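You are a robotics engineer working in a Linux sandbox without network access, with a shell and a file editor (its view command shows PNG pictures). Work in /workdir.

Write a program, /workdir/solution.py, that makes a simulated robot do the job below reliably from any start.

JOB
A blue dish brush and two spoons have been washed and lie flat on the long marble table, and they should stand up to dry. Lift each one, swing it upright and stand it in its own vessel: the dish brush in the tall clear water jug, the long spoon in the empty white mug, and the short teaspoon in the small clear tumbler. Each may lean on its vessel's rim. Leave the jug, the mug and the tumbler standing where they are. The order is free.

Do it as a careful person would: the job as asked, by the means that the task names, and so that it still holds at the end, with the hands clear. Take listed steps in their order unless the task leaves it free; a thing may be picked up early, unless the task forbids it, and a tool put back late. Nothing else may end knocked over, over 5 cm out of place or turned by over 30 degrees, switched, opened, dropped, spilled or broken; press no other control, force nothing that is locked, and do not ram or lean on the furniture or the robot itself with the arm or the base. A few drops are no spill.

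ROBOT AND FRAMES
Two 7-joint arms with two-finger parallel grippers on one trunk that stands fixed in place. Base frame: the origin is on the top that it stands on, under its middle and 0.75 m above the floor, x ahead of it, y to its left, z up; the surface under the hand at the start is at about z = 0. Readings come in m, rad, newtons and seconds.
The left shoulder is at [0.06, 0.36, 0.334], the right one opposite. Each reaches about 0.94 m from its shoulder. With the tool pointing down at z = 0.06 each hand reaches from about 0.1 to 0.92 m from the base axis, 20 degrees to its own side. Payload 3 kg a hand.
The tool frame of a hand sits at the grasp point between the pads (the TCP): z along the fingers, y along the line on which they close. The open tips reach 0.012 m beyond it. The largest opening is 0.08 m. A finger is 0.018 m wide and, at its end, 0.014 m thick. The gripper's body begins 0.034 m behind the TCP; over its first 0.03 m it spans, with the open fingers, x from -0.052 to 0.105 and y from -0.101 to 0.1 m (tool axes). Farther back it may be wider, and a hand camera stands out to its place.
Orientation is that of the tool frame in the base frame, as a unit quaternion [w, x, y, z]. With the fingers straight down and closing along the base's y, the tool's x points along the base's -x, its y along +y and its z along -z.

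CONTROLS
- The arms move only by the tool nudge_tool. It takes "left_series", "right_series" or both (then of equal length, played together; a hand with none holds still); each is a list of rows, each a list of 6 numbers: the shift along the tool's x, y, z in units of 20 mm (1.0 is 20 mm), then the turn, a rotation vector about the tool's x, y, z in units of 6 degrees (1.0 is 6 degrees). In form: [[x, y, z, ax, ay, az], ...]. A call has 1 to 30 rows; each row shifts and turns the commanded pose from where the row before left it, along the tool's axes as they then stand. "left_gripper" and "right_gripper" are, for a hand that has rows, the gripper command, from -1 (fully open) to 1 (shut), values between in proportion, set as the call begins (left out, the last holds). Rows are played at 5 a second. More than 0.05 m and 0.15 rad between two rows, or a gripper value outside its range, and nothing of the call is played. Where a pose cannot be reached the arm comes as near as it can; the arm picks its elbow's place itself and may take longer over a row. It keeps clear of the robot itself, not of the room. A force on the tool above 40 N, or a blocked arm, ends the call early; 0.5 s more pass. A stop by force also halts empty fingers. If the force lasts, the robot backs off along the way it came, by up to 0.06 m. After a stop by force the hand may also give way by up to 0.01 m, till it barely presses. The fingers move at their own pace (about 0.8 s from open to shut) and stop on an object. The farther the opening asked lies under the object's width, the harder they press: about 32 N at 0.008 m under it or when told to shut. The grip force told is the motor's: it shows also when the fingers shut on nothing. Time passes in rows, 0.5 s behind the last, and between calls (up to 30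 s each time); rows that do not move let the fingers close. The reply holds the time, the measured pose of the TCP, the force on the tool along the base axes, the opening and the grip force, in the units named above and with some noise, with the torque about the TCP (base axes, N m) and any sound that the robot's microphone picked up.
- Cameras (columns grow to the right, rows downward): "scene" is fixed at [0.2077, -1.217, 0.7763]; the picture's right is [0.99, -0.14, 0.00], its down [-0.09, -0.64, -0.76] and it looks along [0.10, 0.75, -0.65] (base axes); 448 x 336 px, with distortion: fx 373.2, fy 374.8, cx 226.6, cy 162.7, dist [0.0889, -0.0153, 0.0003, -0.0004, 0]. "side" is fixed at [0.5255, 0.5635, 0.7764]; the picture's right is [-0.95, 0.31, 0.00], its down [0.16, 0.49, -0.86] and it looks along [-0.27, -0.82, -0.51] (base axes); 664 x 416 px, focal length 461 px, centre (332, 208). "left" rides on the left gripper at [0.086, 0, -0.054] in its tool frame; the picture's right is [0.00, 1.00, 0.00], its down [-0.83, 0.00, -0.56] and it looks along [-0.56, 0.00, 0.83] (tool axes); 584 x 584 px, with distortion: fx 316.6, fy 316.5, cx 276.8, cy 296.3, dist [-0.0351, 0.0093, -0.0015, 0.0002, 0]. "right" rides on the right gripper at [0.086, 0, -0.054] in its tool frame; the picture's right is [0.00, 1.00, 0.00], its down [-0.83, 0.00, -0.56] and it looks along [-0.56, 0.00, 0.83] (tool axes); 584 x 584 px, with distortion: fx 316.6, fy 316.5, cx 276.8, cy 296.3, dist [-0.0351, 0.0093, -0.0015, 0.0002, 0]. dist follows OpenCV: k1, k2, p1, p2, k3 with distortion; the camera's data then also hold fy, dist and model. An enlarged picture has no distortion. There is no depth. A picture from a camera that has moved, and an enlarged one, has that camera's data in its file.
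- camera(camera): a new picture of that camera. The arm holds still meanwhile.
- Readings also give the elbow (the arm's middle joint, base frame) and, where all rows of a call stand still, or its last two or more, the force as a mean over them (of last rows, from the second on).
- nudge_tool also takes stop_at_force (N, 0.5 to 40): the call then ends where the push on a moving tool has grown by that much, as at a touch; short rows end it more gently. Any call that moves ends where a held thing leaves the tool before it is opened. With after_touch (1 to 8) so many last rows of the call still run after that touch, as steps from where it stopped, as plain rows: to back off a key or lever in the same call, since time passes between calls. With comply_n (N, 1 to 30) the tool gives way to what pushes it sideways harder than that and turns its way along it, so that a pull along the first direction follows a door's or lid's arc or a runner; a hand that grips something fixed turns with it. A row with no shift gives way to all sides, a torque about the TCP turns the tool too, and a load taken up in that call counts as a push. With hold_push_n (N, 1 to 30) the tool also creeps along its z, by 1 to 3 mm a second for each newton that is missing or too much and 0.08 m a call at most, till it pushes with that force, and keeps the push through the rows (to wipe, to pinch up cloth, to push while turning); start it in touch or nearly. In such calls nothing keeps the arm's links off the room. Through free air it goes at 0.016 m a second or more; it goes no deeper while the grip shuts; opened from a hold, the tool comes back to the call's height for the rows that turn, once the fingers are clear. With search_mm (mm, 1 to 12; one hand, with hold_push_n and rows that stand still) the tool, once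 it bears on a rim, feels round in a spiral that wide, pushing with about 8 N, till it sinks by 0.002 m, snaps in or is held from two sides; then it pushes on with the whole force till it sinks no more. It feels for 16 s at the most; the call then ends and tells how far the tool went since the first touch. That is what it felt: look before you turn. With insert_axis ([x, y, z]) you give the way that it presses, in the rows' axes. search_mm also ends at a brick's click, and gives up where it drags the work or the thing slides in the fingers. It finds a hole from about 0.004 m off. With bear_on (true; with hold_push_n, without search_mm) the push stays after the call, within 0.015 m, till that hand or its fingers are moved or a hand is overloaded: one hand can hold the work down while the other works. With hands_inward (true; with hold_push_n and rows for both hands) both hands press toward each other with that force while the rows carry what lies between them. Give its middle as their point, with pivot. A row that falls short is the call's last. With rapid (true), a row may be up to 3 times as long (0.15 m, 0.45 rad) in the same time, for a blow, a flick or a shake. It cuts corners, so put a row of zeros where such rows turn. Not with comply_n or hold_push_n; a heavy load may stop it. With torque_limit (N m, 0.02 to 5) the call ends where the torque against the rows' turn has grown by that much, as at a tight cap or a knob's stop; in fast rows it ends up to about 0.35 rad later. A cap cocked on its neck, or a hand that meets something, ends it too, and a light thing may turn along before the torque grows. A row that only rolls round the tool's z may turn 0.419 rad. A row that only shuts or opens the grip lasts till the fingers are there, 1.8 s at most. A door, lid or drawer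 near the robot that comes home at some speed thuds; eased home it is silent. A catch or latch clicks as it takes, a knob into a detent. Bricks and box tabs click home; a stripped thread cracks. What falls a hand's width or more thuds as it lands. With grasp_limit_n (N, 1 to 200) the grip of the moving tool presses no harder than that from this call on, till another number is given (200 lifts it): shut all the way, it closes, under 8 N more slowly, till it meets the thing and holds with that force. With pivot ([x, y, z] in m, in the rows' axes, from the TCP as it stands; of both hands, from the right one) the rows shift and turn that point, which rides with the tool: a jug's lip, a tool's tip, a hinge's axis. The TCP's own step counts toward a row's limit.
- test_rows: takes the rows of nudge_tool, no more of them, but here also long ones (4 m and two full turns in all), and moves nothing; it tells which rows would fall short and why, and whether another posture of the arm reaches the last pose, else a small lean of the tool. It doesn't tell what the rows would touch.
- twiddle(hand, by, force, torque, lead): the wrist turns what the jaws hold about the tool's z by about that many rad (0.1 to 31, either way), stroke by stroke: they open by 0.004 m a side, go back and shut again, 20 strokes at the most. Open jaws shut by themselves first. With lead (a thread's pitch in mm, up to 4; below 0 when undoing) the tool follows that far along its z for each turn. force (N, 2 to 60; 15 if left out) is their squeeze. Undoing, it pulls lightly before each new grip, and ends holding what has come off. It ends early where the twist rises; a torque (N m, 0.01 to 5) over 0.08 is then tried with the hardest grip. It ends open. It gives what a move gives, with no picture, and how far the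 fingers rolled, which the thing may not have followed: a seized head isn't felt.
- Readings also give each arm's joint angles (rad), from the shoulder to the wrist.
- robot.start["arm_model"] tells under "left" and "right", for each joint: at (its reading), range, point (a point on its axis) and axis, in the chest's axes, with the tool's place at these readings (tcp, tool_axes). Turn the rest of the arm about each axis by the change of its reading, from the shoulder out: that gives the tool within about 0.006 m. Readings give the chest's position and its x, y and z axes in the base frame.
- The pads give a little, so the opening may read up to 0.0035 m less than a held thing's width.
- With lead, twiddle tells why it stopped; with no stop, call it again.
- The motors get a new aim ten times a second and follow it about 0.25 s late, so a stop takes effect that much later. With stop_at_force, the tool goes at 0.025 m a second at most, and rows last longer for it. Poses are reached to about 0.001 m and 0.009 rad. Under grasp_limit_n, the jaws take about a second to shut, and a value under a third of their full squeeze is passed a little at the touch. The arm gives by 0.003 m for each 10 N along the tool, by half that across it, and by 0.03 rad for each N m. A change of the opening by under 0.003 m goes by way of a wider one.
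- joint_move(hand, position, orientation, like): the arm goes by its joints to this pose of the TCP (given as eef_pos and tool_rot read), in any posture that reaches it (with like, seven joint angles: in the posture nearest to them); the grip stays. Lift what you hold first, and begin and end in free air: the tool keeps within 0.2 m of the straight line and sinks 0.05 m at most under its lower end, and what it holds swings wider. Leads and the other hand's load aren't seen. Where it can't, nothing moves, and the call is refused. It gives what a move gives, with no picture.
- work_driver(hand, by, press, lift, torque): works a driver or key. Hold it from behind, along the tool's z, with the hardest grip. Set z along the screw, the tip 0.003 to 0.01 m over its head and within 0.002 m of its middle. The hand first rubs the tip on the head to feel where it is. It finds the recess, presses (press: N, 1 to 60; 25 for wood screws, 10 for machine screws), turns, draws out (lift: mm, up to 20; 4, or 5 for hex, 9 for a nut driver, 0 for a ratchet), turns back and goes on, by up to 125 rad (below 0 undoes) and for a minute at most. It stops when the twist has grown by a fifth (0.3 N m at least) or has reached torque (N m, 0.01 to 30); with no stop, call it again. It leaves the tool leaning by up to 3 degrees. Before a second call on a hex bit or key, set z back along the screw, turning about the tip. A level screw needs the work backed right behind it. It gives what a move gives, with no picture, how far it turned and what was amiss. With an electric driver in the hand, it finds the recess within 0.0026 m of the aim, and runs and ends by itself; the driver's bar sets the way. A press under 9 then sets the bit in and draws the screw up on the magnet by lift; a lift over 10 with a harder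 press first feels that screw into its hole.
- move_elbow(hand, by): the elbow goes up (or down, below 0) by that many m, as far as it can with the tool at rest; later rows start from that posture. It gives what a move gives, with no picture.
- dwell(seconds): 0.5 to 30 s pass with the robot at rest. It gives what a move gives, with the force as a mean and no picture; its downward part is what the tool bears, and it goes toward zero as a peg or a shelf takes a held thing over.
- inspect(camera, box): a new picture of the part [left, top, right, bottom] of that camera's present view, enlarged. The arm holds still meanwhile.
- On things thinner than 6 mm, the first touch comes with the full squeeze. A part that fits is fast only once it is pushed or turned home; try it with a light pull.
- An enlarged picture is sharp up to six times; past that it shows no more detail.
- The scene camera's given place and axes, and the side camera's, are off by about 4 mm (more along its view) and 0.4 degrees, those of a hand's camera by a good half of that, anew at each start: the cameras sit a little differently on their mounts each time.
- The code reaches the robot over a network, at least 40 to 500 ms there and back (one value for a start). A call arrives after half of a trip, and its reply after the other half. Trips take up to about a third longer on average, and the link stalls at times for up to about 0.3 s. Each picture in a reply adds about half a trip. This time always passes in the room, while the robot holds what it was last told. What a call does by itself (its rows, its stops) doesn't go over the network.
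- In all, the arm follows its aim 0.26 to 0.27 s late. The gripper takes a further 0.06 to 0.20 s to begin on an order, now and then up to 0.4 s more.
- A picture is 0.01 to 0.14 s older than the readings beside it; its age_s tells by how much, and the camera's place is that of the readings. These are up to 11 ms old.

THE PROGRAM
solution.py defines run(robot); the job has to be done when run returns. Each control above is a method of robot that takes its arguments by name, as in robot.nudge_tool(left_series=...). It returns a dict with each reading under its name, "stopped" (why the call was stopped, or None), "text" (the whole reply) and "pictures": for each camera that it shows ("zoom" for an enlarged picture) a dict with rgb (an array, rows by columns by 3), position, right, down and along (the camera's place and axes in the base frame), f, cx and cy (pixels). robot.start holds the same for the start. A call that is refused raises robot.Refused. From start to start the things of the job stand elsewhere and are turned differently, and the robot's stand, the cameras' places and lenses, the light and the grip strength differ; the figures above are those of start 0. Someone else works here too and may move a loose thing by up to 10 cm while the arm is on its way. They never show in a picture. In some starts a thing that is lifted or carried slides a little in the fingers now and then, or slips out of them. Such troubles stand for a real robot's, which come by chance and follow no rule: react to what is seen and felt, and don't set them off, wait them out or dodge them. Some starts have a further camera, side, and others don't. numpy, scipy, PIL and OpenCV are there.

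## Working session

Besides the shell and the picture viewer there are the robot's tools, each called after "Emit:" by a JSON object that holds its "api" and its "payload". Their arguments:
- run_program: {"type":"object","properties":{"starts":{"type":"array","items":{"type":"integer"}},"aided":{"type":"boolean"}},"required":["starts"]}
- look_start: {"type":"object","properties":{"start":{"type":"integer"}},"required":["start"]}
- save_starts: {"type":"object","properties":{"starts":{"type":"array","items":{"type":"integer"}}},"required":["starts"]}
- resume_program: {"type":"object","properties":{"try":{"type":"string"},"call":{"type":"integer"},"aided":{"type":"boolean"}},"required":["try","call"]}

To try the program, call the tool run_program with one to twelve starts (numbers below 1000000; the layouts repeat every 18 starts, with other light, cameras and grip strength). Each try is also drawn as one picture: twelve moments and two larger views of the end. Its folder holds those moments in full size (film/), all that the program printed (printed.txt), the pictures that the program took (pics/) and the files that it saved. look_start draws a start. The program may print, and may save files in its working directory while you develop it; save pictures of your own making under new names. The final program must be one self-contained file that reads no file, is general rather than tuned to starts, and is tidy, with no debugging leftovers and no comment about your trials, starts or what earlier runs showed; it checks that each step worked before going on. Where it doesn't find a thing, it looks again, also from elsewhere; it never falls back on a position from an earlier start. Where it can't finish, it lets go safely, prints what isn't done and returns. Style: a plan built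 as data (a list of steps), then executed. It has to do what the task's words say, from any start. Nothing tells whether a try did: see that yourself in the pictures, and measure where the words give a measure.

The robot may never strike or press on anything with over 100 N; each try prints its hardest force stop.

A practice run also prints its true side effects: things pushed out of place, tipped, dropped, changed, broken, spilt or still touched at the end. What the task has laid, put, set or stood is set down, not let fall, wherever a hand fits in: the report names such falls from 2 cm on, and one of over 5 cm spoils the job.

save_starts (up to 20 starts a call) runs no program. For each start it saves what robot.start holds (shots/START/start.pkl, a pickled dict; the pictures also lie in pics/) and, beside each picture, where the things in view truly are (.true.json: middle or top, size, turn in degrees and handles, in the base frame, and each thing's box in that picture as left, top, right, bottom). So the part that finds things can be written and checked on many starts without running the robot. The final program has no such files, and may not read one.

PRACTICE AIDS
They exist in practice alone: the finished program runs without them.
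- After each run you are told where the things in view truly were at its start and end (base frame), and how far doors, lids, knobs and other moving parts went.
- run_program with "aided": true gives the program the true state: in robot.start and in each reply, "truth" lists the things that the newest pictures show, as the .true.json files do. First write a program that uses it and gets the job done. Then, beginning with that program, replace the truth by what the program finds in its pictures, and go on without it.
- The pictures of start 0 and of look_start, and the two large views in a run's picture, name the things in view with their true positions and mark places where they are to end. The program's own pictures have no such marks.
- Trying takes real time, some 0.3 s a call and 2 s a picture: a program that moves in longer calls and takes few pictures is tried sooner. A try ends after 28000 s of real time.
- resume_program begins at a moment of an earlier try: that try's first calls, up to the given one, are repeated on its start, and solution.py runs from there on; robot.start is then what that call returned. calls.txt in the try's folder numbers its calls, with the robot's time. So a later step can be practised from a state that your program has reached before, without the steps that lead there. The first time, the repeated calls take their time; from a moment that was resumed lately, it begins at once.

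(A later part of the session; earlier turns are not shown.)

```bash
cd /workdir; sed -n 226,332p src/job.py
```

```text
        self.scene.arm = arm

    def travel(self, q):
        self.rig.travel(self.space(), q, self.check)

    def move(self, poses, step=0.02, **options):
        self.check(self.rig.slide(self.arm, poses, step, **options))

    def lose(self, name):
        """The held utensil is taken to be under the hand, and in its vessel if that is near, till it is seen."""
        scene, home = self.scene, self.scene.spots[HOMES[name]].centre
        scene.held, scene.spots[name] = None, Spot(self.rig.pose(self.arm)[1] * [1, 1, 0], scene.spots[name].yaw)
        if np.linalg.norm(scene.spots[name].centre - home) < 0.12:
            scene.stood.add(name)
        self.doubted.add(name)

    def check(self, stopped=None):
        """What was held has to be in the hand still, and a move has to have come to its end."""
        if self.held and (self.rig.width(self.arm) < EMPTY or 'left the tool' in (self.rig.state['stopped'] or '')):
            name = self.held
            self.lose(name)
            raise Setback(f'the {name} slipped out of the fingers')
        if stopped:
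            raise Setback(f'the {self.arm} hand did not get through: {stopped}')

    def feel_down(self, pose, early, late):
        """Lowers the tool to this pose and on till it touches; tells how far above the pose that was, or None."""
        before = np.inf
        for high, step in ((early, 0.005), (-late, 0.0015)):
            while self.rig.slide(self.arm, [shifted(pose, high * UP)], step, stop_at_force=3):
                self.check()
                height = self.rig.pose(self.arm)[1][2] - pose[1][2]
                if abs(height) < 0.0015 or height > before - 0.0015:
                    return height
                before = height
        return None

    def back_off(self):
        """Takes the hand back along its way in, from where it now is; straight up if there is none."""
        poses, self.retreat = self.retreat, []
        height = self.rig.aim[self.arm][1][2]
        poses = [shifted(self.rig.aim[self.arm], HOVER * UP)] if poses is None else [pose for pose in poses if pose[1][2] > height]
        if poses:
            self.move(poses, 0.015)

    def let_go(self, opening):
        self.scene.held = None
        self.rig.grip(self.arm, opening)
        self.back_off()

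    # ------------------------------------------------------------ looking
    def look(self, at_load=False, earlier=()):
        """A picture from the working hand. A vessel that it should show, and does not, is doubted from now on."""
        sight = Sight(self.rig.picture(self.arm), self.arm, self.rig.state)
        if at_load:
            self.measure_seat([*earlier, sight])
        if self.held:
            rot, pos = compose(sight.hand, seated(self.held, self.seat))
            sight.hide(edges_at(sight, self.held, rot[None], pos[None])[0][0])
        for name in sorted(VESSELS.keys() - self.doubted):
            found = match(name, [sight], self.scene.spots[name], self.rig.rng, 4)
            if found.view > 0.9 and found.quality < 0.25:
                note('doubt', name, found.quality, found.view)
                self.doubted.add(name)
        return sight

    def go_and_look(self, cells, need, reach=0.8):
        """Takes the hand camera to where it sees most of the cells that need a look; to another such place if it cannot get there."""
        for left in (2, 1, 0):
            held = self.held
            try:
                self.travel(self.scene.lookout(self.space(), cells, need, reach))
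                return self.look()
            except Setback:
                if held != self.held or not left:
                    raise

    def look_at(self, points):
        return self.go_and_look(points, np.ones(len(points)), 0.65 if self.held else 0.52)

    def look_further(self, sights, height, near=None):
        """A picture of what these have not shown of the table at this height; first of the open part, or of that near a place."""
        cells = self.scene.table.cells(0.045)
        need = np.interp(self.scene.table.local(cells)[:, 1], [0.1, 0.35], [1, 0.1])
        if near is not None:
            need *= 0.02 + np.exp(-np.linalg.norm(cells - near, axis=1) ** 2 / 0.03)
        cells = cells + height * UP
        for sight in sights:
            need *= 1 - 0.7 * sight.sample(sight.shown, cells) * well_seen(cells - sight.eye, 0.8)
        return self.go_and_look(cells, need)

    def survey(self):
        """Finds the table, what stands in the way, and the things of the job."""
        scene, sights = self.scene, []
        fixed = [Sight(picture, camera, self.rig.start) for camera, picture in self.rig.start['pictures'].items()]
        scene.table = find_table(fixed)
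        scene.choose_parks()
        self.use(scene.arms[0])
        for _ in range(7):
            sights.append(self.look_further(sights, 0))
        scene.table = find_table(fixed + sights)
        scene.clutter = [*find_boxes(fixed + sights, scene.table), block(scene.table.place([0.16, Table.OPEN + 0.22]), 0.27, 0, (0.22, 0.22))]
        note('table', scene.table.centre, [np.r_[scene.table.local(b[:3]), b[4:7]] for b in scene.clutter[:-1]])
        for name in [*VESSELS, *UTENSILS]:
            self.locate(name, sights, 4)

    def locate(self, name, sights, rounds, near=None):
```

```bash
cd /workdir; cat src/kin.py src/cam.py src/body.py
```

```text
from collections import Counter, namedtuple
from functools import cache, partial, reduce
from itertools import product

import cv2
import numpy as np
from scipy.optimize import least_squares
from scipy.sparse import csr_matrix
from scipy.sparse.csgraph import connected_components, dijkstra
from scipy.spatial.transform import Rotation

# ---------------------------------------------------------------- kinematics
# The right arm is modelled; the left one is its mirror image.
SHOULDER = np.array([0.06, -0.36, 0.334])
MIRROR = {'left': np.array([1., -1, 1]), 'right': np.ones(3)}
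UPPER, FORE, CRANK, WRIST, HAND = 0.316, 0.384, 0.0825, 0.088, 0.207
LINKS = [(0, 0, 0), (0, 0, -1), (0, UPPER, 1), (CRANK, 0, 1), (-CRANK, FORE, -1), (0, 0, 1), (WRIST, 0, 1)]
SIGN = np.array([1, 1, 1, -1, 1, -1, 1.])
ZERO = np.array([0, 0, 0, 0, 0, np.pi, 0])
LOW = np.array([-2.862, -1.727, -2.862, 0.105, -2.862, -0.575, -3.647])
HIGH = np.array([2.862, 1.727, 2.862, 3.036, 2.862, 3.124, 2.076])


def unit(v):
    v = np.asarray(v, float)
    return v / (np.linalg.norm(v, axis=-1, keepdims=True) + 1e-12)


def dot(a, b):
    return np.einsum('...i,...i', a, b)


def link_frames(arm, q):
    """Axes (n, 8, 3, 3) and origins (n, 8, 3) of the seven links and the tool."""
    angle = np.atleast_2d(q) * SIGN + ZERO
    n = len(angle)
    x, y, z = (np.tile(e, (n, 1)) for e in np.eye(3))
    p = np.tile(SHOULDER, (n, 1))
    axes, origins = np.empty((n, 8, 3, 3)), np.empty((n, 8, 3))
    for i, (a, d, twist) in enumerate(LINKS):
        if twist:
            y, z = twist * z, -twist * y
        p = p + a * x + d * z
        c, s = np.cos(angle[:, i:i + 1]), np.sin(angle[:, i:i + 1])
        x, y = c * x + s * y, c * y - s * x
        axes[:, i], origins[:, i] = np.stack([x, y, z], -1), p
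    axes[:, 7], origins[:, 7] = np.stack([-x, -y, z], -1) * MIRROR[arm], p + HAND * z
    return axes * MIRROR[arm][:, None], origins * MIRROR[arm]


def tool_pose(arm, q):
    axes, origins = link_frames(arm, q)
    return axes[0, 7], origins[0, 7]


def postures(arm, rot, pos, rolls):
    """Joint angles (n, m, 4, 7) for n tool poses and m last-joint angles; NaN where there are none."""
    rot = np.reshape(rot, (-1, 1, 1, 3, 3)) * np.outer(MIRROR[arm], MIRROR[arm])
    pos = np.reshape(pos, (-1, 1, 1, 3)) * MIRROR[arm]
    rolls = np.broadcast_to(rolls, (len(rot), np.shape(rolls)[-1]))[:, :, None]
    q7 = rolls
    c7, s7 = np.cos(q7)[..., None], np.sin(q7)[..., None]
    x7, y7, z7 = -rot[..., 0], -rot[..., 1], rot[..., 2]
    x6, z6 = c7 * x7 - s7 * y7, s7 * x7 + c7 * y7
    reach = pos - HAND * z7 - WRIST * x6 - SHOULDER
    upper, fore = np.hypot(UPPER, CRANK), np.hypot(FORE, CRANK)
    with np.errstate(invalid='ignore', divide='ignore'):
        inner = np.arccos((upper ** 2 + fore ** 2 - dot(reach, reach)) / (2 * upper * fore))
        q4 = inner + np.arctan2(UPPER, CRANK) + np.arctan2(FORE, CRANK) - 2 * np.pi
        c4, s4 = np.cos(q4), np.sin(q4)
        along, across = FORE + UPPER * c4 - CRANK * s4, CRANK * c4 + UPPER * s4 - CRANK
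        u, v = dot(reach, x6), -dot(reach, z7)
        q6 = np.arctan2(u, v) + np.array([1, 1, -1, -1]) * np.arccos(along / np.hypot(u, v))
        c6, s6 = np.cos(q6)[..., None], np.sin(q6)[..., None]
        z5, x5 = s6 * x6 - c6 * z7, c6 * x6 + s6 * z7
        x4 = (reach - along[..., None] * z5) / across[..., None]
        z4 = np.cross(x4, z5)
        q5 = np.arctan2(-dot(x5, z4), dot(x5, x4))
        x3, z3 = c4[..., None] * x4 - s4[..., None] * z5, s4[..., None] * x4 + c4[..., None] * z5
        flip = np.array([1, -1, 1, -1])
        q1 = np.arctan2(flip * z3[..., 1], flip * z3[..., 0])
        q2 = flip * np.arccos(np.clip(z3[..., 2], -1, 1))
        z2 = np.stack([-np.sin(q1), np.cos(q1), 0 * q1], -1)
        q3 = np.arctan2(dot(x3, z2), dot(x3, np.cross(z2, z3)))
        q = (np.stack(np.broadcast_arrays(q1, q2, q3, q4, q5, q6, q7), -1) - ZERO) * SIGN
        middle = (LOW + HIGH) / 2
        q = (q - middle + np.pi) % (2 * np.pi) - np.pi + middle
        q[~((q >= LOW) & (q <= HIGH)).all(-1)] = np.nan
    return q


def follow(arm, q, rot, pos):
    """The postures nearest to q (n, 7) that have these n tool poses; NaN where there is none nearby."""
    for _ in range(5):
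        axes, origins = link_frames(arm, q)
        spin = axes[:, :7, :, 2] * SIGN[:, None] * MIRROR[arm][1]
        effect = np.concatenate([np.cross(spin, origins[:, 7:] - origins[:, :7]), 0.3 * spin], -1)
        miss = np.c_[pos - origins[:, 7], 0.15 * np.cross(axes[:, 7], rot, axis=1).sum(-1)]
        q = q + (effect @ np.linalg.solve(np.swapaxes(effect, 1, 2) @ effect + 1e-4 * np.eye(6), miss[..., None]))[..., 0]
    return np.where(np.abs(miss).max(-1, keepdims=True) < 0.001, q, np.nan)




# ---------------------------------------------------------------- cameras
class View:
    """One picture with the place and lens of its camera."""

    def __init__(self, picture):
        self.rgb = np.asarray(picture['rgb'])
        self.eye = np.array(picture['position'], float)
        self.axes = Rotation.from_matrix(np.array([picture[k] for k in ('right', 'down', 'along')], float).T).as_matrix()
        self.focal = np.array([picture['f'], picture.get('fy', picture['f'])], float)
        self.centre = np.array([picture['cx'], picture['cy']], float)
        self.dist = np.array(picture.get('dist', np.zeros(5)), float)

    def project(self, points):
        local = (np.asarray(points) - self.eye) @ self.axes
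        depth = np.maximum(local[..., 2], 1e-3)
        x, y = local[..., 0] / depth, local[..., 1] / depth
        k1, k2, p1, p2, k3 = self.dist
        r2 = np.minimum(x * x + y * y, 2.5)
        radial = 1 + r2 * (k1 + r2 * (k2 + r2 * k3))
        bent = np.stack([x * radial + 2 * p1 * x * y + p2 * (r2 + 2 * x * x),
                         y * radial + 2 * p2 * x * y + p1 * (r2 + 2 * y * y)], -1)
        return np.where(local[..., 2:] > 1e-3, np.clip(bent * self.focal + self.centre, -3e4, 3e4), -1e4)

    def rays(self, pixels):
        matrix = np.array([[self.focal[0], 0, self.centre[0]], [0, self.focal[1], self.centre[1]], [0, 0, 1]])
        flat = cv2.undistortPoints(np.reshape(pixels, (-1, 1, 2)).astype(float), matrix, self.dist).reshape(-1, 2)
        return np.c_[flat, np.ones(len(flat))] @ self.axes.T

    def on_level(self, pixels, height):
        rays = self.rays(pixels)
        return self.eye + rays * ((height - self.eye[2]) / rays[:, 2:])


# ---------------------------------------------------------------- the robot's body and the room
def beads(link, start, end, radius, count=2):
    return [(link, *p, radius) for p in np.linspace(start, end, count)]


# Balls that fill the links and the hand: link, place in its frame, radius.
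BALLS = np.array(
    beads(0, (0, -0.03, 0), (0, -0.075, 0), 0.058) + beads(0, (0, -0.04, -0.06), (0, -0.01, -0.11), 0.058)
    + beads(1, (0, 0, 0.03), (0, 0, 0.075), 0.058) + beads(1, (0, -0.06, 0.04), (0, -0.12, 0.005), 0.058)
    + beads(1, (0, -0.17, 0), (0, -0.22, 0), 0.06) + beads(2, (0.01, 0.005, -0.06), (0.05, 0.035, -0.03), 0.056)
    + beads(2, (0.0825, 0.02, 0), (0.0825, 0.06, 0), 0.057) + beads(3, (0, 0, 0.02), (0, 0, 0.06), 0.057)
    + beads(3, (-0.04, 0.03, 0.035), (-0.08, 0.065, 0), 0.057) + beads(4, (0, 0, -0.27), (0, 0.005, -0.22), 0.058)
    + beads(4, (0, 0.04, -0.185), (0, 0.04, -0.185), 0.05, 1) + beads(4, (0, 0.075, -0.145), (0, 0.09, -0.055), 0.036, 4)
    + beads(4, (0, 0.035, 0), (0, 0.08, 0), 0.054) + beads(5, (0, 0, 0.005), (0.045, 0, 0.005), 0.053)
    + beads(5, (0.088, 0.04, 0), (0.088, -0.012, 0), 0.05) + beads(6, (0, 0, 0.06), (0, 0, 0.085), 0.048)
    + beads(6, (-0.015, -0.04, 0.08), (-0.013, -0.072, 0.086), 0.025)
    + beads(6, (0.015, -0.04, 0.08), (0.013, -0.072, 0.086), 0.025)
    + beads(7, (0, -0.082, -0.052), (0, 0.082, -0.052), 0.022, 9) + beads(7, (0, -0.075, -0.08), (0, 0.075, -0.08), 0.028, 7)
    + beads(7, (0, -0.068, -0.1), (0, 0.068, -0.1), 0.03, 5)
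    + beads(7, (-0.035, -0.015, -0.07), (-0.035, 0.015, -0.07), 0.022)
    + beads(7, (-0.035, -0.015, -0.1), (-0.035, 0.015, -0.1), 0.022)
    + beads(7, (0.035, 0, -0.1), (0.07, 0, -0.075), 0.013, 3) + beads(7, (0.089, 0, -0.061), (0.089, 0, -0.061), 0.02, 1))
# Rods (one end, the other, radius): the mast with its foot and head, and what the arms keep out of round their feet.
MAST = [((0.007, 0, 0), (-0.163, 0, 0.81), 0.019), ((-0.163, 0, 0.81), (-0.163, 0, 1.1), 0.05),
        ((-0.1, 0, 0.088), (0.06, 0, 0.088), 0.03), ((0, 0, -0.1), (0, 0, 0.015), 0.045)]
MAST_LEAN = 0.21
FEET = [rod for y in (-0.36, 0.36) for rod in (((0.065, 0.985 * y, 0.055), (0.065, 0.985 * y, 0.125), 0.103), ((0.06, y, 0.085), (-0.01, y, 0.081), 0.104))]
SWAY = np.array([1, 1.2, 0.9, 1, 0.6, 0.6, 0.35])  # how much each joint moves the arm
OTHER = {'left': 'right', 'right': 'left'}


def finger_balls(width):
    return np.array([ball for side in (-1, 1) for ball in
                     beads(7, (0, side * (width / 2 + 0.007), 0.001), (0, side * (width / 2 + 0.015), -0.025), 0.0105, 3)])


def ball_places(arm, q, balls):
    axes, origins = link_frames(arm, q)
    link = balls[:, 0].astype(int)
    return sum(axes[..., k][:, link] * balls[:, k + 1, None] for k in range(3)) + origins[:, link]


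def rod_distance(points, start, end):
    span, offset = np.subtract(end, start), points - start
    share = np.clip(offset @ span / (span @ span + 1e-12), 0, 1)
    return np.sqrt(np.maximum(dot(offset, offset) - share * (2 * offset @ span - share * (span @ span)), 0))


def cross_distance(first, second):
    square = dot(first, first)[..., None] + dot(second, second)[..., None, :] - 2 * first @ np.swapaxes(second, -1, -2)
    return np.sqrt(np.maximum(square, 0))


def block(centre, top, radius=0.0, half=(0.0, 0.0), yaw=0.0, hole=-1.0):
    """An upright solid on the table: a rectangle, grown by a radius, with a round hole if need be."""
    return np.array([centre[0], centre[1], top, radius, half[0], half[1], yaw, hole])


def block_distance(points, solid):
    x, y, top, radius, half_x, half_y, yaw, hole = solid
    dx, dy = points[..., 0] - x, points[..., 1] - y
    along = np.maximum(np.abs(dx * np.cos(yaw) + dy * np.sin(yaw)) - half_x, 0)
    across = np.maximum(np.abs(dy * np.cos(yaw) - dx * np.sin(yaw)) - half_y, 0)
    far, over = np.sqrt(along ** 2 + across ** 2), points[..., 2] - top
    out = np.maximum(far - radius, hole - far)
    return np.sqrt(np.maximum(out, 0) ** 2 + np.maximum(over, 0) ** 2) + np.minimum(np.maximum(out, over), 0)


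class Space:
    """Where one arm, with what it holds, may be. All gaps are in metres beyond the margin that is kept."""

    def __init__(self, arm, q, other_q, table, solids, width, load, shunned):
        self.arm, self.q, self.table, self.solids, self.shunned = arm, q, table, solids, shunned
        parts = [BALLS, finger_balls(width)] + ([] if load is None else [np.c_[np.full(len(load), 7), load]])
        self.balls = np.vstack(parts)
        self.link, self.radius = self.balls[:, 0], self.balls[:, 4]
        self.tips = np.arange(len(self.balls)) >= len(BALLS)
        self.load = np.arange(len(self.balls)) >= len(BALLS) + len(parts[1])
        self.other = ball_places(OTHER[arm], other_q, BALLS)[0]

    def fixed_gaps(self, places, which, margin):
        """Gaps of some of the balls to each of the things that stand still."""
        radius, link, load = self.radius[which], self.link[which], self.load[which]
        near = margin + np.where(link == 7, 0, np.where(link >= 5, 0.008, 0.02))
        low, high = self.table.bounds
        yield (np.minimum(places - low, high - places)[..., :2].min(-1) - np.maximum(near, 0.015) - radius).min(-1)
        yield (high[2] - places[..., 2] - radius).min(-1)
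        yield (places[..., 2] - np.where(self.tips[which], 3 * margin - 0.04, 2 * near - margin - 0.004) - radius).min(-1)
        low, high = places.min((0, 1), initial=9), places.max((0, 1), initial=-9)
        for solid in self.solids:
            close = block_distance((low + high) / 2, solid) < np.linalg.norm(high - low) / 2 + 0.1
            yield (block_distance(places, solid) - near - radius).min(-1) if close else np.ones(len(places))
        for start, end, thick in MAST:
            yield (rod_distance(places, start, end) - thick - near - radius + 0.004 * (link == 7)).min(-1)
        for start, end, thick in FEET:
            yield (rod_distance(places, start, end) - thick - near - radius + 0.004 + 0.032 * load + (link < 2)).min(-1)

    def hand_gap(self, rot, pos, margin):
        which = self.link == 7
        return reduce(np.minimum, self.fixed_gaps(self.balls[which, 1:4] @ np.swapaxes(rot, 1, 2) + pos[:, None], which, margin))

    def gaps(self, places, margin):
        """Gaps of the arm, and apart from those of its load, to each thing and to the robot itself."""
        gaps = [gap for which in ((self.link >= 1) & ~self.load, self.load) if which.any() for gap in self.fixed_gaps(places[:, which], which, margin)]
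        for first, second, keep in ((self.link <= 1, self.link >= 5, 0.03), ((self.link >= 2) & (self.link <= 4), self.link == 7, 0.012)):
            apart = cross_distance(places[:, first], places[:, second]) - self.radius[first, None] - self.radius[second]
            gaps.append(apart.min((1, 2)) - keep)
        gaps.append((cross_distance(places, self.other) - self.radius[:, None] - BALLS[:, 4]).min((1, 2)) - 0.035)
        x, y, z = places[:, self.link <= 5].T
        before_mast, own_side = self.table.facing * (x + MAST_LEAN * z), -MIRROR[self.arm][1] * y
        return np.stack([*gaps, np.maximum(before_mast, own_side).min(0) + 0.02], -1)

    def gap(self, q, margin):
        return self.gaps(ball_places(self.arm, q, self.balls), margin).min(-1)

    def crowding(self, q):
        """How much the arm lacks of a wide berth in this posture."""
        return np.nan_to_num(np.maximum(-self.gaps(ball_places(self.arm, q, self.balls), 0.04), 0) ** 2, nan=1).sum()

    def care(self, places, ceiling):
        """What is wished for: a wide berth round the vessels, which may have been moved; a load low and over open table."""
        solids = np.array(self.solids)
        wishes = [(block_distance(places, solid + block((0, 0), 0, 0.09)) - self.radius).min(-1) - 0.02 for solid in solids[solids[:, 4:6].max(1) == 0]]
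        if self.load.any():
            middle, hand = places[:, self.load].mean(1), places[:, self.tips & ~self.load].mean(1)
            wishes += [block_distance(middle * [1, 1, 0], solid) - 0.06 for solid in solids[solids[:, 4:6].min(1) > 0]]
            wishes += [hand[:, 2] - middle[:, 2] + 0.02, ceiling - places[:, self.load, 2].min(1), self.table.inset(middle) - 0.1]
        return np.reshape(wishes, (-1, len(places))).T

    def route(self, start, goal, margin, leeway, rng):
        """Joint-space corners from start to goal, or None. What is asked of the way shrinks toward an end that lacks it."""
        ends = np.array([start, goal])
        at_ends = ball_places(self.arm, ends, self.balls)
        ceiling = at_ends[:, self.load, 2].min(1, initial=1).max() + 0.07

        def gaps(places):
            return np.c_[self.gaps(places, margin), self.care(places, ceiling) + leeway]

        lack = np.minimum(gaps(at_ends) - 0.004, 0)

        def free(q):
            places = ball_places(self.arm, q, self.balls)
            closeness = np.clip(1.25 - np.linalg.norm(places[:, None] - at_ends, axis=-1).max(-1, keepdims=True) / (0.1 + 3 * np.abs(lack)), 0, 1)
            return (gaps(places) >= (lack * closeness).min(1)).all(1)

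        def clear(a, b):
            line = np.linspace(a, b, int(np.abs(a - b).max() / 0.035) + 2)
            return free(line[1::6]).all() and free(line).all()

        if clear(start, goal):
            return [start, goal]
        nodes, known = ends, {(0, 1): False}
        for spread in np.linspace(0.3, 1.2, 14):
            share = np.clip(rng.uniform(-0.25, 1.25, (400, 1)), 0, 1)
            new = start + share * (goal - start)
            if len(nodes) > 200:
                parts = connected_components(csr_matrix(length), directed=False)[1]
                crowding = (apart < 1.0).sum(1) * np.bincount(parts)[parts] ** 0.5
                new = nodes[rng.choice(len(nodes), 400, p=(1 / crowding) / (1 / crowding).sum())]
            new = np.clip(new + spread * rng.uniform(0.3, 1, (400, 1)) * rng.normal(size=(400, 7)), LOW + 0.16, HIGH - 0.16)
            nodes = np.vstack([nodes, new[free(new)][:120]])
            apart = cross_distance(nodes * SWAY, nodes * SWAY)
            length = np.where(apart <= np.sort(apart, axis=1)[:, :15].max(1, keepdims=True), 0.01 + apart + apart ** 2, 0)
            for _ in range(120):
                for (i, j), good in known.items():
                    length[i, j] = length[j, i] = good * apart[i, j]
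                before = dijkstra(csr_matrix(length), directed=False, indices=1, return_predecessors=True)[1]
                if before[0] < 0:
                    break
                chain = [0]
                while chain[-1] != 1:
                    chain.append(before[chain[-1]])
                for edge in zip(chain, chain[1:]):
                    if edge not in known:
                        known[edge] = known[edge[::-1]] = clear(*nodes[list(edge)])
                if all(known[edge] for edge in zip(chain, chain[1:])):
                    return shortened(list(nodes[chain]), clear, rng)
        return None


def shortened(path, clear, rng):
    """A joint-space path with its corners cut where that is clear."""
    for _ in range(40):
        (i, u), (j, v) = ((int(t), t % 1) for t in np.sort(rng.uniform(0, len(path) - 1, 2)))
        a, b = path[i] + u * (path[i + 1] - path[i]), path[j] + v * (path[j + 1] - path[j])
        if i < j and clear(a, b):
            path = path[:i + 1] + [a, b] + path[j + 1:]
    index = 0
    while index + 2 < len(path):
        if clear(path[index], path[index + 2]):
            del path[index + 1]
        else:
            index += 1
    return path
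```

```bash
cd /workdir; cat src/rig.py src/things.py src/main.py src/dev.py
```

```text
# ---------------------------------------------------------------- driving the arms
CAMERA_PLACE = np.array([0.086, 0, -0.054])
CAMERA_AXES = np.array([[0, 1, 0], [-0.8275, 0, -0.5613], [-0.5613, 0, 0.8275]]).T
ROLLS = np.linspace(LOW[6] + 0.12, HIGH[6] - 0.12, 32)
TRAVEL, CLOSE = 0.03, 0.006
UP = np.array([0., 0, 1])


class Setback(Exception):
    """A step did not work as planned; it may be tried anew."""


class NoRoom(Setback):
    """A step has to wait till other things are out of the way."""


def heading(yaw):
    return np.stack([np.cos(yaw), np.sin(yaw), np.zeros_like(yaw)], -1)


def ring(radius, count):
    return radius * heading(np.arange(count) * 2 * np.pi / count)


def turned(axis, angle):
    return Rotation.from_rotvec(np.asarray(axis) * np.asarray(angle)[..., None]).as_matrix()


def camera_pose(eye, target, down):
    """The tool pose that puts the hand camera at eye, looking at target, with the picture's down toward down."""
    along = unit(np.subtract(target, eye))
    down = unit(down - dot(down, along)[..., None] * along)
    rot = np.stack([np.cross(down, along), down, along], -1) @ CAMERA_AXES.T
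    return rot, eye - rot @ CAMERA_PLACE


def blend(first, second, count):
    """So many poses on the straight way from the first pose to the second, which is the last of them."""
    share = np.arange(1, count + 1)[:, None] / count
    swing = Rotation.from_matrix(first[0].T @ second[0]).as_rotvec()
    return list(zip(first[0] @ Rotation.from_rotvec(share * swing).as_matrix(), first[1] + share * (second[1] - first[1])))


def slack(q):
    return np.minimum(q - LOW, HIGH - q).min(-1)


class Rig:
    """The robot with its latest readings."""

    def __init__(self, robot):
        self.robot, self.start, self.state = robot, robot.start, robot.start
        self.aim = {arm: self.pose(arm) for arm in OTHER}
        self.rng = np.random.default_rng(0)

    def q(self, arm):
        return np.array(self.state[arm + '_joint angles'])

    def pose(self, arm):
        rot = Rotation.from_quat(np.roll(self.state[arm + '_tool_rot'], -1)).as_matrix()
        return rot, np.array(self.state[arm + '_eef_pos'])

    def width(self, arm):
        return self.state[arm + '_grip_width']

    def picture(self, camera):
        return self.robot.camera(camera=camera)['pictures'][camera]

    def rows(self, arm, poses):
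        rows, (rot, pos) = [], self.aim[arm]
        for next_rot, next_pos in poses:
            swing = Rotation.from_matrix(rot.T @ next_rot).as_rotvec()
            rows.append(np.r_[rot.T @ (next_pos - pos) / 0.02, swing / np.radians(6)].tolist())
            rot, pos = next_rot, next_pos
        return rows

    def steps(self, arm, corners, step):
        poses, last = [], self.aim[arm]
        for corner in corners:
            swing = Rotation.from_matrix(last[0].T @ corner[0]).magnitude()
            poses += blend(last, corner, int(max(np.linalg.norm(corner[1] - last[1]) / step, swing / 0.08)) + 1)
            last = corner
        return poses

    def reaches(self, arm, corners):
        """Whether the tool can go through these poses and back again."""
        poses = self.steps(arm, [*corners, *corners[-2::-1], self.aim[arm]], 0.04)
        reply = self.robot.test_rows(**{arm + '_series': self.rows(arm, poses[:30])})
        return 'fall short' not in reply['text']

    def slide(self, arm, corners, step=0.02, **options):
        """Moves the tool in straight lines through these poses; tells why it stopped early, if it did."""
        poses = self.steps(arm, corners, step)
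        for first in range(0, len(poses), 30):
            part = poses[first:first + 30]
            self.state = self.robot.nudge_tool(**{arm + '_series': self.rows(arm, part)}, **options)
            self.aim[arm] = self.pose(arm) if self.state['stopped'] else part[-1]
            if self.state['stopped'] or np.linalg.norm(self.pose(arm)[1] - part[-1][1]) > 0.01:
                return self.state['stopped'] or 'it fell short'
        return None

    def grip(self, arm, width, squeeze=200):
        orders = {arm + '_series': [[0] * 6] * 3, arm + '_gripper': float(np.clip(1 - width / 0.04, -1, 1))}
        self.state = self.robot.nudge_tool(**orders, grasp_limit_n=squeeze)
        if self.state['stopped']:
            self.aim[arm] = self.pose(arm)

    def hop(self, arm, q):
        """Moves the arm by its joints; tells why it stopped early, if it did."""
        rot, pos = tool_pose(arm, q)
        orientation = np.roll(Rotation.from_matrix(rot).as_quat(), 1)
        try:
            self.state = self.robot.joint_move(hand=arm, position=pos.tolist(), orientation=orientation.tolist(), like=q.tolist())
        except self.robot.Refused:
            return self.slide(arm, [(rot, pos)], 0.03) if self.reaches(arm, [(rot, pos)]) else 'it found no way'
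        self.aim[arm] = self.pose(arm) if self.state['stopped'] else (rot, pos)
        return self.state['stopped']

    def travel(self, space, goal, check):
        """Takes the arm to these joint angles in short hops, with a check after each, planning anew where it strays."""
        arm = space.arm
        for _ in range(6):
            paths = (space.route(self.q(arm), goal, *demand, self.rng) for demand in ((TRAVEL, 0), (TRAVEL, 0.06), (TRAVEL / 2, 0.15)))
            path = next(filter(None, paths), None)
            if path is None:
                raise Setback(f'there is no clear way for the {arm} arm')
            hops = [q for a, b in zip(path, path[1:]) for q in np.linspace(a, b, int(np.abs(a - b).max() / 0.45) + 2)[1:]]
            for q in hops:
                check(self.hop(arm, q))
                if np.abs(np.subtract(*ball_places(arm, [q, self.q(arm)], BALLS[BALLS[:, 0] >= 2]))).max() > 0.03:
                    break
            if q is hops[-1] and space.gap(self.q(arm)[None], 0)[0] > min(space.gap(goal[None], 0)[0] - 0.005, 0):
                return
        raise Setback(f'the {arm} arm does not keep to its way')


# ---------------------------------------------------------------- the things of the job
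# A utensil's frame: x toward its bowl or head, z up as it lies, the origin on the table under its middle.
# spine: place along x, half width, height of the middle, half thickness, height where it is widest.
# grips: distances from the handle's end, best first; lies: the turns about its length at which it can come to rest.
Utensil = namedtuple('Utensil', 'spine grips opening lies')
SPOON_SPINE = np.array([
    (-94.5, 3.5, 2, 1, 2), (-90, 5.6, 2, 1, 2), (-70, 5.5, 2, 1, 2), (-50, 5.2, 4.3, 1, 4.3), (-30, 4.6, 7.9, 1, 7.9), (0, 3.3, 13.3, 1, 13.3),
    (25, 2.8, 16.8, 1, 16.8), (32, 4, 16, 1.5, 16), (37, 10.5, 12.3, 4, 15), (46, 17.2, 8.8, 6, 14), (62, 20.4, 7, 7, 13), (78, 16.7, 8.5, 5.7, 14),
    (89, 10.8, 12, 3, 14), (94.5, 5.4, 14.5, 1, 14.5)]) / 1000
BRUSH_SPINE = np.array([
    (-126, 3, 7, 3, 7), (-123, 8.3, 7, 5, 7), (-115, 12, 7, 7, 7), (-80, 12.5, 9, 8, 9), (-45, 12.2, 14, 8, 14), (-22, 10.8, 19, 8, 19),
    (0, 9, 24, 7, 24), (25, 7.8, 29, 6, 29), (50, 8, 33, 6, 33), (76, 10.3, 33, 6, 33), (83, 15, 20, 19, 29), (99, 21.5, 20, 19, 29),
    (114, 17, 20, 19, 29), (122, 7, 16, 13, 29)]) / 1000
UTENSILS = {'dish brush': Utensil(BRUSH_SPINE, (0.029, 0.021), 0.046, (0, 1.75, -1.75, 2.45, -2.45, np.pi)),
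            'spoon': Utensil(SPOON_SPINE, (0.06, 0.046, 0.032), 0.036, (0, np.pi)),
            'teaspoon': Utensil(SPOON_SPINE * 0.74, (0.037, 0.028, 0.018), 0.032, (0, np.pi))}
# Heights of the rim and the floor, radii of the opening and the body, the handle's reach from the axis.
Vessel = namedtuple('Vessel', 'top floor inner outer handle')
VESSELS = {'water jug': Vessel(0.21, 0.008, 0.047, 0.061, 0.115), 'tumbler': Vessel(0.092, 0.014, 0.036, 0.04, 0.0),
           'mug': Vessel(0.095, 0.01, 0.036, 0.04, 0.078)}
HOMES = {'teaspoon': 'tumbler', 'spoon': 'mug', 'dish brush': 'water jug'}
Spot = namedtuple('Spot', 'centre yaw lie', defaults=[0])


def length_of(name):
    return np.ptp(UTENSILS[name].spine[:, 0])


def section(name, back):
    """A utensil's middle line, half width and half thickness at this distance from its handle's end."""
    spine = UTENSILS[name].spine
    along = spine[0, 0] + np.asarray(back)
    wide, high, thick = (np.interp(along, spine[:, 0], spine[:, k]) for k in (1, 2, 3))
    return np.stack([along, 0 * along, high], -1), wide, thick


def sections(name, count):
    return section(name, np.linspace(0, length_of(name), count))


def skin_of(name):
    points, wide, thick = sections(name, 60)
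    return np.concatenate([points + np.c_[0 * wide, a * wide, b * thick] for a, b, _ in ring(1, 8)])


@cache
def resting(name, lie):
    """The pose of a thing that has come to rest in this lie, along the x axis."""
    if not lie:
        return np.eye(3), np.zeros(3)
    skin = skin_of(name) @ turned([1, 0, 0], lie).T
    slope, offset = np.polyfit(skin[:, 0], skin[:, 1], 1)
    rots = turned([0, 1, 0], np.linspace(-0.2, 0.2, 81)) @ turned(UP, -slope)
    heights = rots[:, 2] @ skin.T
    best = np.argmin(rots[:, 2] @ (skin.mean(0) + [0.16 * length_of(name), 0, 0]) - heights.min(1))
    return rots[best] @ turned([1, 0, 0], lie), np.array([0, -offset, -heights[best].min()])


def solids_of(name, spot):
    if name in VESSELS:
        vessel = VESSELS[name]
        wall = block(spot.centre, vessel.top, vessel.outer, hole=vessel.inner)
        if name != 'water jug':
            return [wall, block(spot.centre, 0.9 * vessel.top, max(vessel.handle, vessel.outer))]
        reach = (vessel.handle - 0.02) / 2
        return [wall, block(spot.centre, 0.85 * vessel.top, vessel.outer),
                block(spot.centre + reach * heading(spot.yaw), 0.9 * vessel.top, 0.022, (reach, 0), spot.yaw)]
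    spine = UTENSILS[name].spine
    return [block(spot.centre, (spine[:, 2] + spine[:, 3]).max(), spine[:, 1].max(), (0.8 * spine[-1, 0], 0), spot.yaw)]


def points_of(name, spot):
    """Points round a vessel's rim or along a lying utensil."""
    points = ring(VESSELS[name].inner, 12) + VESSELS[name].top * UP if name in VESSELS else sections(name, 12)[0]
    return spot.centre + points @ turned(UP, spot.yaw).T


def stood_solid(name, centre):
    """What a utensil can take up in its vessel, whichever way it leans."""
    vessel = VESSELS[HOMES[name]]
    slant = np.hypot(vessel.top - vessel.floor, 1.5 * vessel.inner)
    return block(centre, vessel.floor + length_of(name), vessel.inner * (1.5 * length_of(name) / slant - 0.5))


# ---------------------------------------------------------------- the plan
FETCH, STAND = (Job.make_room, Job.lift), (Job.bring, Job.lower, Job.release)
PLAN = [(name, vessel, FETCH + STAND) for name, vessel in HOMES.items()]


def attempt(step, *arguments, times=1):
    """Tries a step up to so many times; tells what went wrong the last time, or None once it works."""
    for left in reversed(range(times)):
        try:
            return step(*arguments)
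        except Setback as setback:
            note('SETBACK', setback)
            if not left:
                return setback


def work_through(job):
    """Carries out the plan. A task that is set back starts anew, or waits for the others; tells the last trouble of each."""
    tries, waiting, troubles = dict.fromkeys(HOMES, 12), set(), {}
    while pending := [task for task in PLAN if task[0] not in job.done and tries[task[0]] > 0]:
        if all(task[0] in waiting for task in pending):
            tries.update({name: tries[name] - 2 for name in waiting})
            waiting.clear()
        name, vessel, steps = next(task for task in pending if task[0] not in waiting)
        LOG['task'] = name  # dev
        if time.time() - LOG['t0'] > 2700: break  # dev
        tries[name] -= 1
        setbacks = (attempt(step, job, name, vessel) for step in steps if not (job.held and step in FETCH))
        troubles[name] = next(filter(None, setbacks), None)
        if troubles[name]:
            attempt(job.recover, name if tries[name] % 2 and tries[name] > 0 else None, times=3)
        if name in job.done:
            waiting.clear()
        elif not job.held and (isinstance(troubles[name], NoRoom) or tries[name] % 4 == 0):
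            waiting.add(name)
        if job.held and tries[name] <= 0:
            attempt(job.abandon)
    return troubles


def run(robot):
    robot = spy(robot)  # dev
    job = Job(robot)
    unseen = attempt(job.survey, times=3)
    troubles = dict.fromkeys(HOMES, unseen) if unseen else work_through(job)
    attempt(job.finish, times=2)
    for name, vessel, _ in PLAN:
        print(f'The {name} stands in the {vessel}.' if name in job.done else f'Not done: the {name} is not in the {vessel}, as {troubles.get(name)}.')
import time, json, pickle, resource
np.set_printoptions(precision=3, suppress=True, linewidth=200)
LOG = {'t0': time.time(), 'n': 0, 'truth': {}}
def note(*a):
    a = [tuple(round(float(v), 3) for v in x) if type(x).__name__ == 'Grasp' else round(float(x), 3) if isinstance(x, float) else x for x in a]
    print('[%d/%d %ds %dM]' % (LOG['n'], LOG.get('pic', 0), time.time() - LOG['t0'], resource.getrusage(0).ru_maxrss / 1024), *a, flush=True, file=None if LOG.get('loud') else open('notes.txt', 'a'))
def remember(reply):
    for t in reply.get('truth', []):
        if t['name'] == 'mug' and 'mug' in LOG['truth'] and np.linalg.norm(np.subtract(t['centre'], LOG['truth']['mug']['centre'])) > 0.17: continue
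        if t['name'] in UTENSILS or t['name'] in VESSELS: LOG['truth'][t['name']] = t
def error(name, spot):
    t = LOG['truth'].get(name)
    if spot is None: return None
    if not t: return 'at %.3f %.3f %.0f lie %.1f' % (*spot.centre[:2], np.degrees(spot.yaw), spot.lie)
    a = np.radians(t['yaw']); e = (spot.centre - np.array(t['centre']) + heading(a) * {'water jug': 0.025, 'mug': 0.017}.get(name, 0)) @ turned(UP, a) * 1000
    return 'e %.0f %.0f' % (e[0], e[1]) + ('' if name in ('mug', 'tumbler') else ' %.0f' % ((np.degrees(spot.yaw - a) + 180) % 360 - 180)) + (' lie %.0f/%.0f' % (np.degrees(spot.lie), t['tilt']) if spot.lie or t['tilt'] > 30 else '')
def seat_error(name, seat, pose):
    t = LOG['truth'].get(name)
    if not t: return ''
    R, p = compose(pose, seated(name, seat)); cz = {'spoon': 0.009, 'teaspoon': 0.007, 'dish brush': 0.02}[name]
    return 'e %.0f %.0f %.0f' % tuple((p + R @ [0, 0, cz] - t['centre']) @ R * 1000)
def keep(camera, picture, state):
    import inspect
    A = LOG.setdefault('all', [])
    A.append(dict(n=LOG['n'], camera=camera, why=[f.function for f in inspect.stack()[3:9]], task=LOG.get('task'), picture={k: v for k, v in picture.items() if k != 'rgb'}, state={k: v for k, v in state.items() if k not in ('pictures', 'truth', 'text', 'arm_model')}, truth=dict(LOG['truth'])))
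    cv2.imwrite('s%03d.png' % (len(A) - 1), np.asarray(picture['rgb'])[..., ::-1]); pickle.dump(A, open('sights.pkl', 'wb'))
class spy:
    def __init__(s, robot):
        s.r, s.start, s.Refused, s.f = robot, robot.start, robot.Refused, open('log.jsonl', 'w'); remember(s.start); s.last = s.start
        for c, p in s.start['pictures'].items(): keep(c, p, s.start)
    def __getattr__(s, k):
        def call(**kw):
            try: r = getattr(s.r, k)(**kw)
            except s.Refused as e:
                note('REFUSED', k, e); s.f.write(json.dumps({'n': LOG['n'], 'call': k, 'kw': kw, 'refused': str(e)}) + '\n'); raise
            LOG['n'] += 1; remember(r)
            if k == 'camera': keep(kw['camera'], r['pictures'][kw['camera']], s.last); LOG['pic'] = len(LOG['all']) - 1
            elif 'left_eef_pos' in r: s.last = r
            s.f.write(json.dumps({'n': LOG['n'], 'call': k, 'kw': kw, 'reply': {a: b for a, b in r.items() if a not in ('pictures',) and (a != 'text' or k == 'test_rows')}}, default=str) + '\n'); s.f.flush()
            if k == 'test_rows' and 'fall short' in r['text']: note('TEST', r['text'][:200])
            if r.get('stopped') and 'as much as was asked' not in r['stopped']: note('STOP', k, r['stopped'][:200])
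            return r
        return call
```

```bash
cd /workdir; cat src/plan.py src/room.py
```

```text
# ---------------------------------------------------------------- grasps and placings
# A pose is a rotation matrix and a position; a hold is the tool's pose in a utensil's frame.
# back: from the handle's end; tilt: of the fingers toward the bowl; side: 1 with the camera toward the bowl;
# skew: the turn that the closing fingers take out.
Grasp = namedtuple('Grasp', 'cost back tilt side skew')
# How a utensil sits between the pads: the pivot, in the tool's frame, lies this far back from the handle's end;
# pitch is its angle to the fingers, roll its turn about itself, skew its angle to the pads.
Seat = namedtuple('Seat', 'back pitch roll skew pivot')
Way = namedtuple('Way', 'cost first last poses index')
HOVER, OVER_RIM, SKIM = 0.05, 0.03, 0.005
WIDE_OPEN = 0.08


def compose(first, second):
    return first[0] @ second[0], first[1] + first[0] @ second[1]


def inverse(pose):
    return pose[0].T, -pose[0].T @ pose[1]


def shifted(pose, by):
    return pose[0], pose[1] + by


def apart(first, second):
    return np.linalg.norm(first[1] - second[1]) + 0.04 * np.linalg.norm(first[0] - second[0])


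def lying(spot):
    return turned(UP, spot.yaw), spot.centre


def grasp_hold(name, grasp):
    """The pads well down round the handle, as far as the table lets them."""
    sin, cos = np.sin(grasp.tilt), np.cos(grasp.tilt)
    rot = np.array([[grasp.side * cos, 0, sin], [0, -grasp.side, 0], [grasp.side * sin, 0, -cos]])
    point = section(name, grasp.back)[0]
    above = max(0.0006 + 0.012 * cos + 0.009 * abs(sin) - point[2], -0.006)
    return compose((turned(UP, grasp.skew), point), (rot, above * UP))


def settled(grasp):
    return grasp._replace(skew=0.0)


def seat_of(name, grasp):
    rot, pos = inverse(grasp_hold(name, settled(grasp)))
    return Seat(grasp.back, grasp.side * (np.pi / 2 - grasp.tilt), np.pi * (grasp.side < 0), 0.0, pos + rot @ section(name, grasp.back)[0])


def seated(name, seat):
    """A utensil's pose in the tool's frame."""
    rot = turned([0, 1, 0], seat.pitch) @ [[0, 0, 1], [0, -1, 0], [1, 0, 0]] @ turned(UP, seat.skew) @ turned([1, 0, 0], seat.roll)
    return rot, seat.pivot - dot(rot, section(name, seat.back)[0][..., None, :])


def seat_hold(name, seat):
    return inverse(seated(name, seat))


def balanced(name, back):
    return 0.35 < back / length_of(name) < 0.65


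def load_of(name, seat):
    """Balls in the tool's frame that fill a held utensil, also if it should sag."""
    points, wide, thick = sections(name, 10)
    holds = [seat_hold(name, seat._replace(pitch=share * seat.pitch)) for share in ([1] if balanced(name, seat.back) else [1, 0.5, 0])]
    return np.vstack([np.c_[(points - pos) @ rot, np.max([wide, thick], 0, initial=0.008)] for rot, pos in holds])


def lift_height(name):
    return 0.7 * length_of(name) + 0.02


def lifting_grasps(name):
    """Slanting fingers near the handle's end, which leave the hand outside the vessel; square to it, so as not to roll it."""
    return sorted(Grasp(0.6 * rank + abs(45 - tilt) / 6, back, np.radians(tilt), 1, 0.0)
                  for rank, back in enumerate(UTENSILS[name].grips) for tilt in (45, 50, 39))


def over_utensil(name, grasp):
    """Whether the gripper's body stays clear of the utensil that it grips."""
    (rot, pos), body, (points, wide, thick) = grasp_hold(name, grasp), BALLS[BALLS[:, 0] == 7], sections(name, 16)
    return (cross_distance(body[:, 1:4] @ rot.T + pos, points) - body[:, 4:] - np.maximum(wide, thick)).min() > 0.005


@cache
def shifting_grasps(name):
    """Grasps anywhere on a utensil's handle, the plain ones cheapest."""
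    grasps = [Grasp(abs(tilt) / 40 + abs(skew) / 12 + 4 * abs(share - 0.43), share * length_of(name), side * np.radians(tilt), side, np.radians(skew))
              for share, tilt, side, skew in product((0.06, 0.13, 0.2, 0.3, 0.4, 0.48, 0.56), (0, 10, 20, 33, 45, 50, -10, -20), (1, -1), (0, -12, 12, -24, 24))]
    return [grasp for grasp in grasps if over_utensil(name, grasp)]


def pressings(space, name, spot, rng):
    """Tool poses that set one tip of the open fingers on a lying utensil, with room round the hand."""
    rot = Rotation.random(150000, rng).as_matrix()
    rot = rot[rot[:, 2, 2] < -0.45]
    corners = np.array([(x, side * y, 0.012) for x in (-0.009, 0.009) for side in (-1, 1) for y in (0.04, 0.054)]) @ np.swapaxes(rot, 1, 2)
    lowest = corners[np.arange(len(rot)), corners[..., 2].argmin(1)]
    points, wide, thick = section(name, rng.choice([0.06, 0.1, 0.16, 0.25, 0.78, 0.84], len(rot)) * length_of(name))
    hollow = (wide > 2 * thick) & (points[:, 0] > 0)
    pos = spot.centre + (points + np.outer(thick * ~hollow, UP)) @ lying(spot)[0].T - lowest
    gap = np.minimum(space.hand_gap(rot, pos, CLOSE), 0.015)
    best = np.argsort(-gap + rng.uniform(0, 0.002, len(gap)))[:100]
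    return [(rot[i], pos[i]) for i in best if gap[i] > 0.003]


def drag_path(pose, move):
    """In from above the far end, down on the utensil, along the table and up again."""
    return [shifted(pose, by) for by in (move + HOVER * UP, 0.3 * move + 0.02 * UP, 0.006 * UP, 0, move / 2, move, move + HOVER * UP)]


def stack(paths):
    return (np.array([[pose[k] for pose in path] for path in paths]) for k in (0, 1))


def room_along(space, paths, margin):
    """For each path of tool poses, the least gap round the hand."""
    rot, pos = stack(paths)
    return space.hand_gap(rot.reshape(-1, 3, 3), pos.reshape(-1, 3), margin).reshape(len(paths), -1).min(1)


def clear_ways(space, options, margin, start=None, most=20):
    """The cheapest ways for the arm to take the tool along one of these paths, each given with its cost; best first."""
    if not options:
        return []
    paths, costs = [option[0] for option in options], np.array([option[1] for option in options])
    (rot, pos), room = stack(paths), room_along(space, paths, margin)
    costs = costs + 100 * np.maximum(0.012 - room, 0)
    index = np.array([i for i in np.argsort(costs) if room[i] > 0][:300], int)
    if start is None:
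        track, index = postures(space.arm, rot[index, 0], pos[index, 0], ROLLS).reshape(-1, 1, 7), np.repeat(index, 4 * len(ROLLS))
    else:
        track = np.tile(start, (len(index), 1, 1))
    for k in range(1, pos.shape[1] + 1):
        keep = slack(track[:, -1]) > (0.16 if k == 1 and start is None else 0.1)
        track, index = track[keep], index[keep]
        if k < pos.shape[1]:
            track = np.concatenate([track, follow(space.arm, track[:, -1], rot[index, k], pos[index, k])[:, None]], 1)
    strides = np.linalg.norm(np.diff(pos, axis=1), axis=-1) + 0.1 * np.linalg.norm(np.diff(rot, axis=1), axis=(-1, -2)) + 0.01
    strain = (np.abs(np.diff(track, axis=1)).max(-1) / strides[index]).max(1, initial=0)
    cost = costs[index] + 0.15 * strain + 3 * np.maximum(0.45 - slack(track).min(1), 0)
    cost += 0.4 * np.linalg.norm(track[:, 0] - (space.q if start is None else start), axis=1)
    for q in space.shunned:
        cost += 3 * np.exp(-np.linalg.norm(track[:, 0] - q, axis=1) / 0.25) + 2 * np.exp(-np.linalg.norm(track[:, 0] - q, axis=1) / 1.5)
    order, ways = np.array([i for i in np.argsort(cost) if strain[i] < 14], int), {}
    for _ in range(40):
        part, order = order[:80], order[80:]
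        gap = np.full(len(part), np.inf)
        for k in range(pos.shape[1])[::-1]:
            gap[gap > 0] = np.minimum(gap[gap > 0], space.gap(track[part[gap > 0], k], margin))
        cost[part] += 50 * np.maximum(np.minimum(room[index[part]], 0.02) - gap, 0)
        for i in sorted(part[gap > 0], key=lambda i: cost[i]):
            ways.setdefault(index[i], Way(cost[i], track[i, 0], track[i, -1], paths[index[i]], index[i]))
        order = order[~np.isin(index[order], list(ways))]
        if len(ways) >= most or not len(order):
            break
    return sorted(ways.values(), key=lambda way: way.cost)


def descents(space, name, spot, grasps, height):
    """Paths from this height to the grasps for which the hand has room, straight down if they can be, each with its cost and grasp."""
    poses = [compose(lying(spot), grasp_hold(name, grasp)) for grasp in grasps]
    roomy = sorted(np.flatnonzero(room_along(space, [[pose] for pose in poses], CLOSE) > 0), key=lambda i: grasps[i].cost)
    found = []
    for i in roomy[:200]:
        point, _, thick = section(name, grasps[i].back)
        drop, facing = (max(point[2] + thick, 0.018) + 0.002) * UP, np.arctan2(poses[i][0][1, 1], poses[i][0][0, 1])
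        hovers = [HOVER * (UP + slant) for slant in (0 * UP, *heading(facing + np.arange(8) * np.pi / 4))]
        paths = [[shifted(poses[i], by) for by in (hover + (height - HOVER) * UP, hover + (height - HOVER) / 2 * UP, hover,
                                                   (hover + drop) / 2, drop, 0)] for hover in hovers]
        room = np.minimum(room_along(space, paths, CLOSE), 0.012)
        best = np.argmax(room + 0.002 * (np.arange(len(room)) == 0) * (room > 0))
        found.append((paths[best], grasps[i].cost + 0.5 * (best > 0), grasps[i]))
    return found


def plumb_path(name, grasp, spot, height):
    """Straight down from this height to a grasp on a utensil that lies at this spot."""
    pose = compose(lying(spot), grasp_hold(name, settled(grasp)))
    return [shifted(pose, share * height * UP) for share in (1, 0.6, 0.3, 0)]


def skim_path(start, hold, spot):
    """From a grasp, low over the table to where the utensil lies at this spot, and up from there."""
    end = compose(lying(spot), hold)
    line = [shifted(compose(pose, hold), SKIM * UP) for pose in blend(compose(start, inverse(hold)), lying(spot), 8)]
    return [start, *line, end, shifted(end, 0.6 * HOVER * UP), shifted(end, 1.2 * HOVER * UP)]


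def leanings(name, vessel, toward):
    """A utensil's poses on the middle of the vessel's floor, from upright to leaning that way close to the rim."""
    skin, rot, tip = skin_of(name), turned([0, 1, 0], np.pi / 2), vessel.floor * UP
    poses = [(rot, tip - rot @ (skin.max(0) * [1, 0, 0.5]))]
    for angle in np.radians(np.arange(1, 22)):
        swing = turned(heading(toward + np.pi / 2), angle)
        pose = compose((swing, tip - swing @ tip), poses[0])
        places = skin @ pose[0].T + pose[1]
        if np.linalg.norm(places[places[:, 2] < vessel.top, :2], axis=1).max() > vessel.inner - 0.006:
            break
        poses.append(pose)
    return poses


def stances(name, vessel, centre, bounds):
    """Ways of standing a utensil so that its handle keeps off the walls: its poses going in and when left, with their costs."""
    for toward, cost in ((0, 0), (180, 0), (60, 1), (-60, 1), (120, 1), (-120, 1)):
        poses = leanings(name, vessel, np.radians(toward))
        for yaw in np.radians(np.arange(0, 360, 12)):
            upright, slanting, leaning = (compose((turned(UP, yaw), 0 * UP), poses[k]) for k in (0, len(poses) // 2, -1))
            end = centre + leaning[1] + leaning[0] @ section(name, 0)[0]
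            if np.minimum(end - bounds[0], bounds[1] - end)[:2].min() > 0.05:
                yield from (((upright, leaning), cost), ((upright, slanting), cost + 0.7), ((slanting, slanting), cost + 1.4))


def placing_path(hold, vessel, stance, centre):
    """From where the camera sees the rim to over it, down to the floor, over to the rim, and back off the handle."""
    going, leaning = (shifted(compose(pose, hold), centre) for pose in stance)
    rise, back = (vessel.top - vessel.floor + OVER_RIM) * UP, 0.06 * -leaning[0][:, 2] + 0.02 * UP
    nod = max(np.arctan2(-going[0][2, 0], -going[0][2, 2]) - np.radians(12), 0)
    peek = going[0] @ turned([0, 1, 0], nod), going[1] + rise
    return [peek, *(shifted(going, share * rise) for share in (1, 0.4, 0)), *(shifted(leaning, share * back) for share in (0, 0.5, 1))]


# ---------------------------------------------------------------- the table
class Table:
    """The table stands in a corner: one wall along its far side, the other beyond its left end."""
    HALF = np.array([0.38, 0.7])
    OPEN = 0.28  # from here on, the corner is crowded with other things

    def __init__(self, centre):
        self.centre = np.array([centre[0], centre[1], 0.0])
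        self.facing = 1.0 if centre[0] > 0 else -1.0
        corners = self.place(np.array([[-1.2, -1.2], self.HALF + [0.028, 0.15]]))
        self.bounds = corners.min(0), corners.max(0) + 0.95 * UP

    def place(self, local):
        """From the table's own axes, x toward the wall and y toward the corner, to the base frame."""
        return self.centre + self.facing * np.pad(np.asarray(local, float), [(0, 0)] * (np.ndim(local) - 1) + [(0, 1)])

    def local(self, points):
        return self.facing * (np.asarray(points) - self.centre)[..., :2]

    def inset(self, points):
        return (self.HALF - np.abs(self.local(points))).min(-1)

    def cells(self, size):
        x, y = (np.arange(size / 2 - half, half, size) for half in self.HALF)
        return self.place(np.stack(np.meshgrid(x, y), -1).reshape(-1, 2))
```

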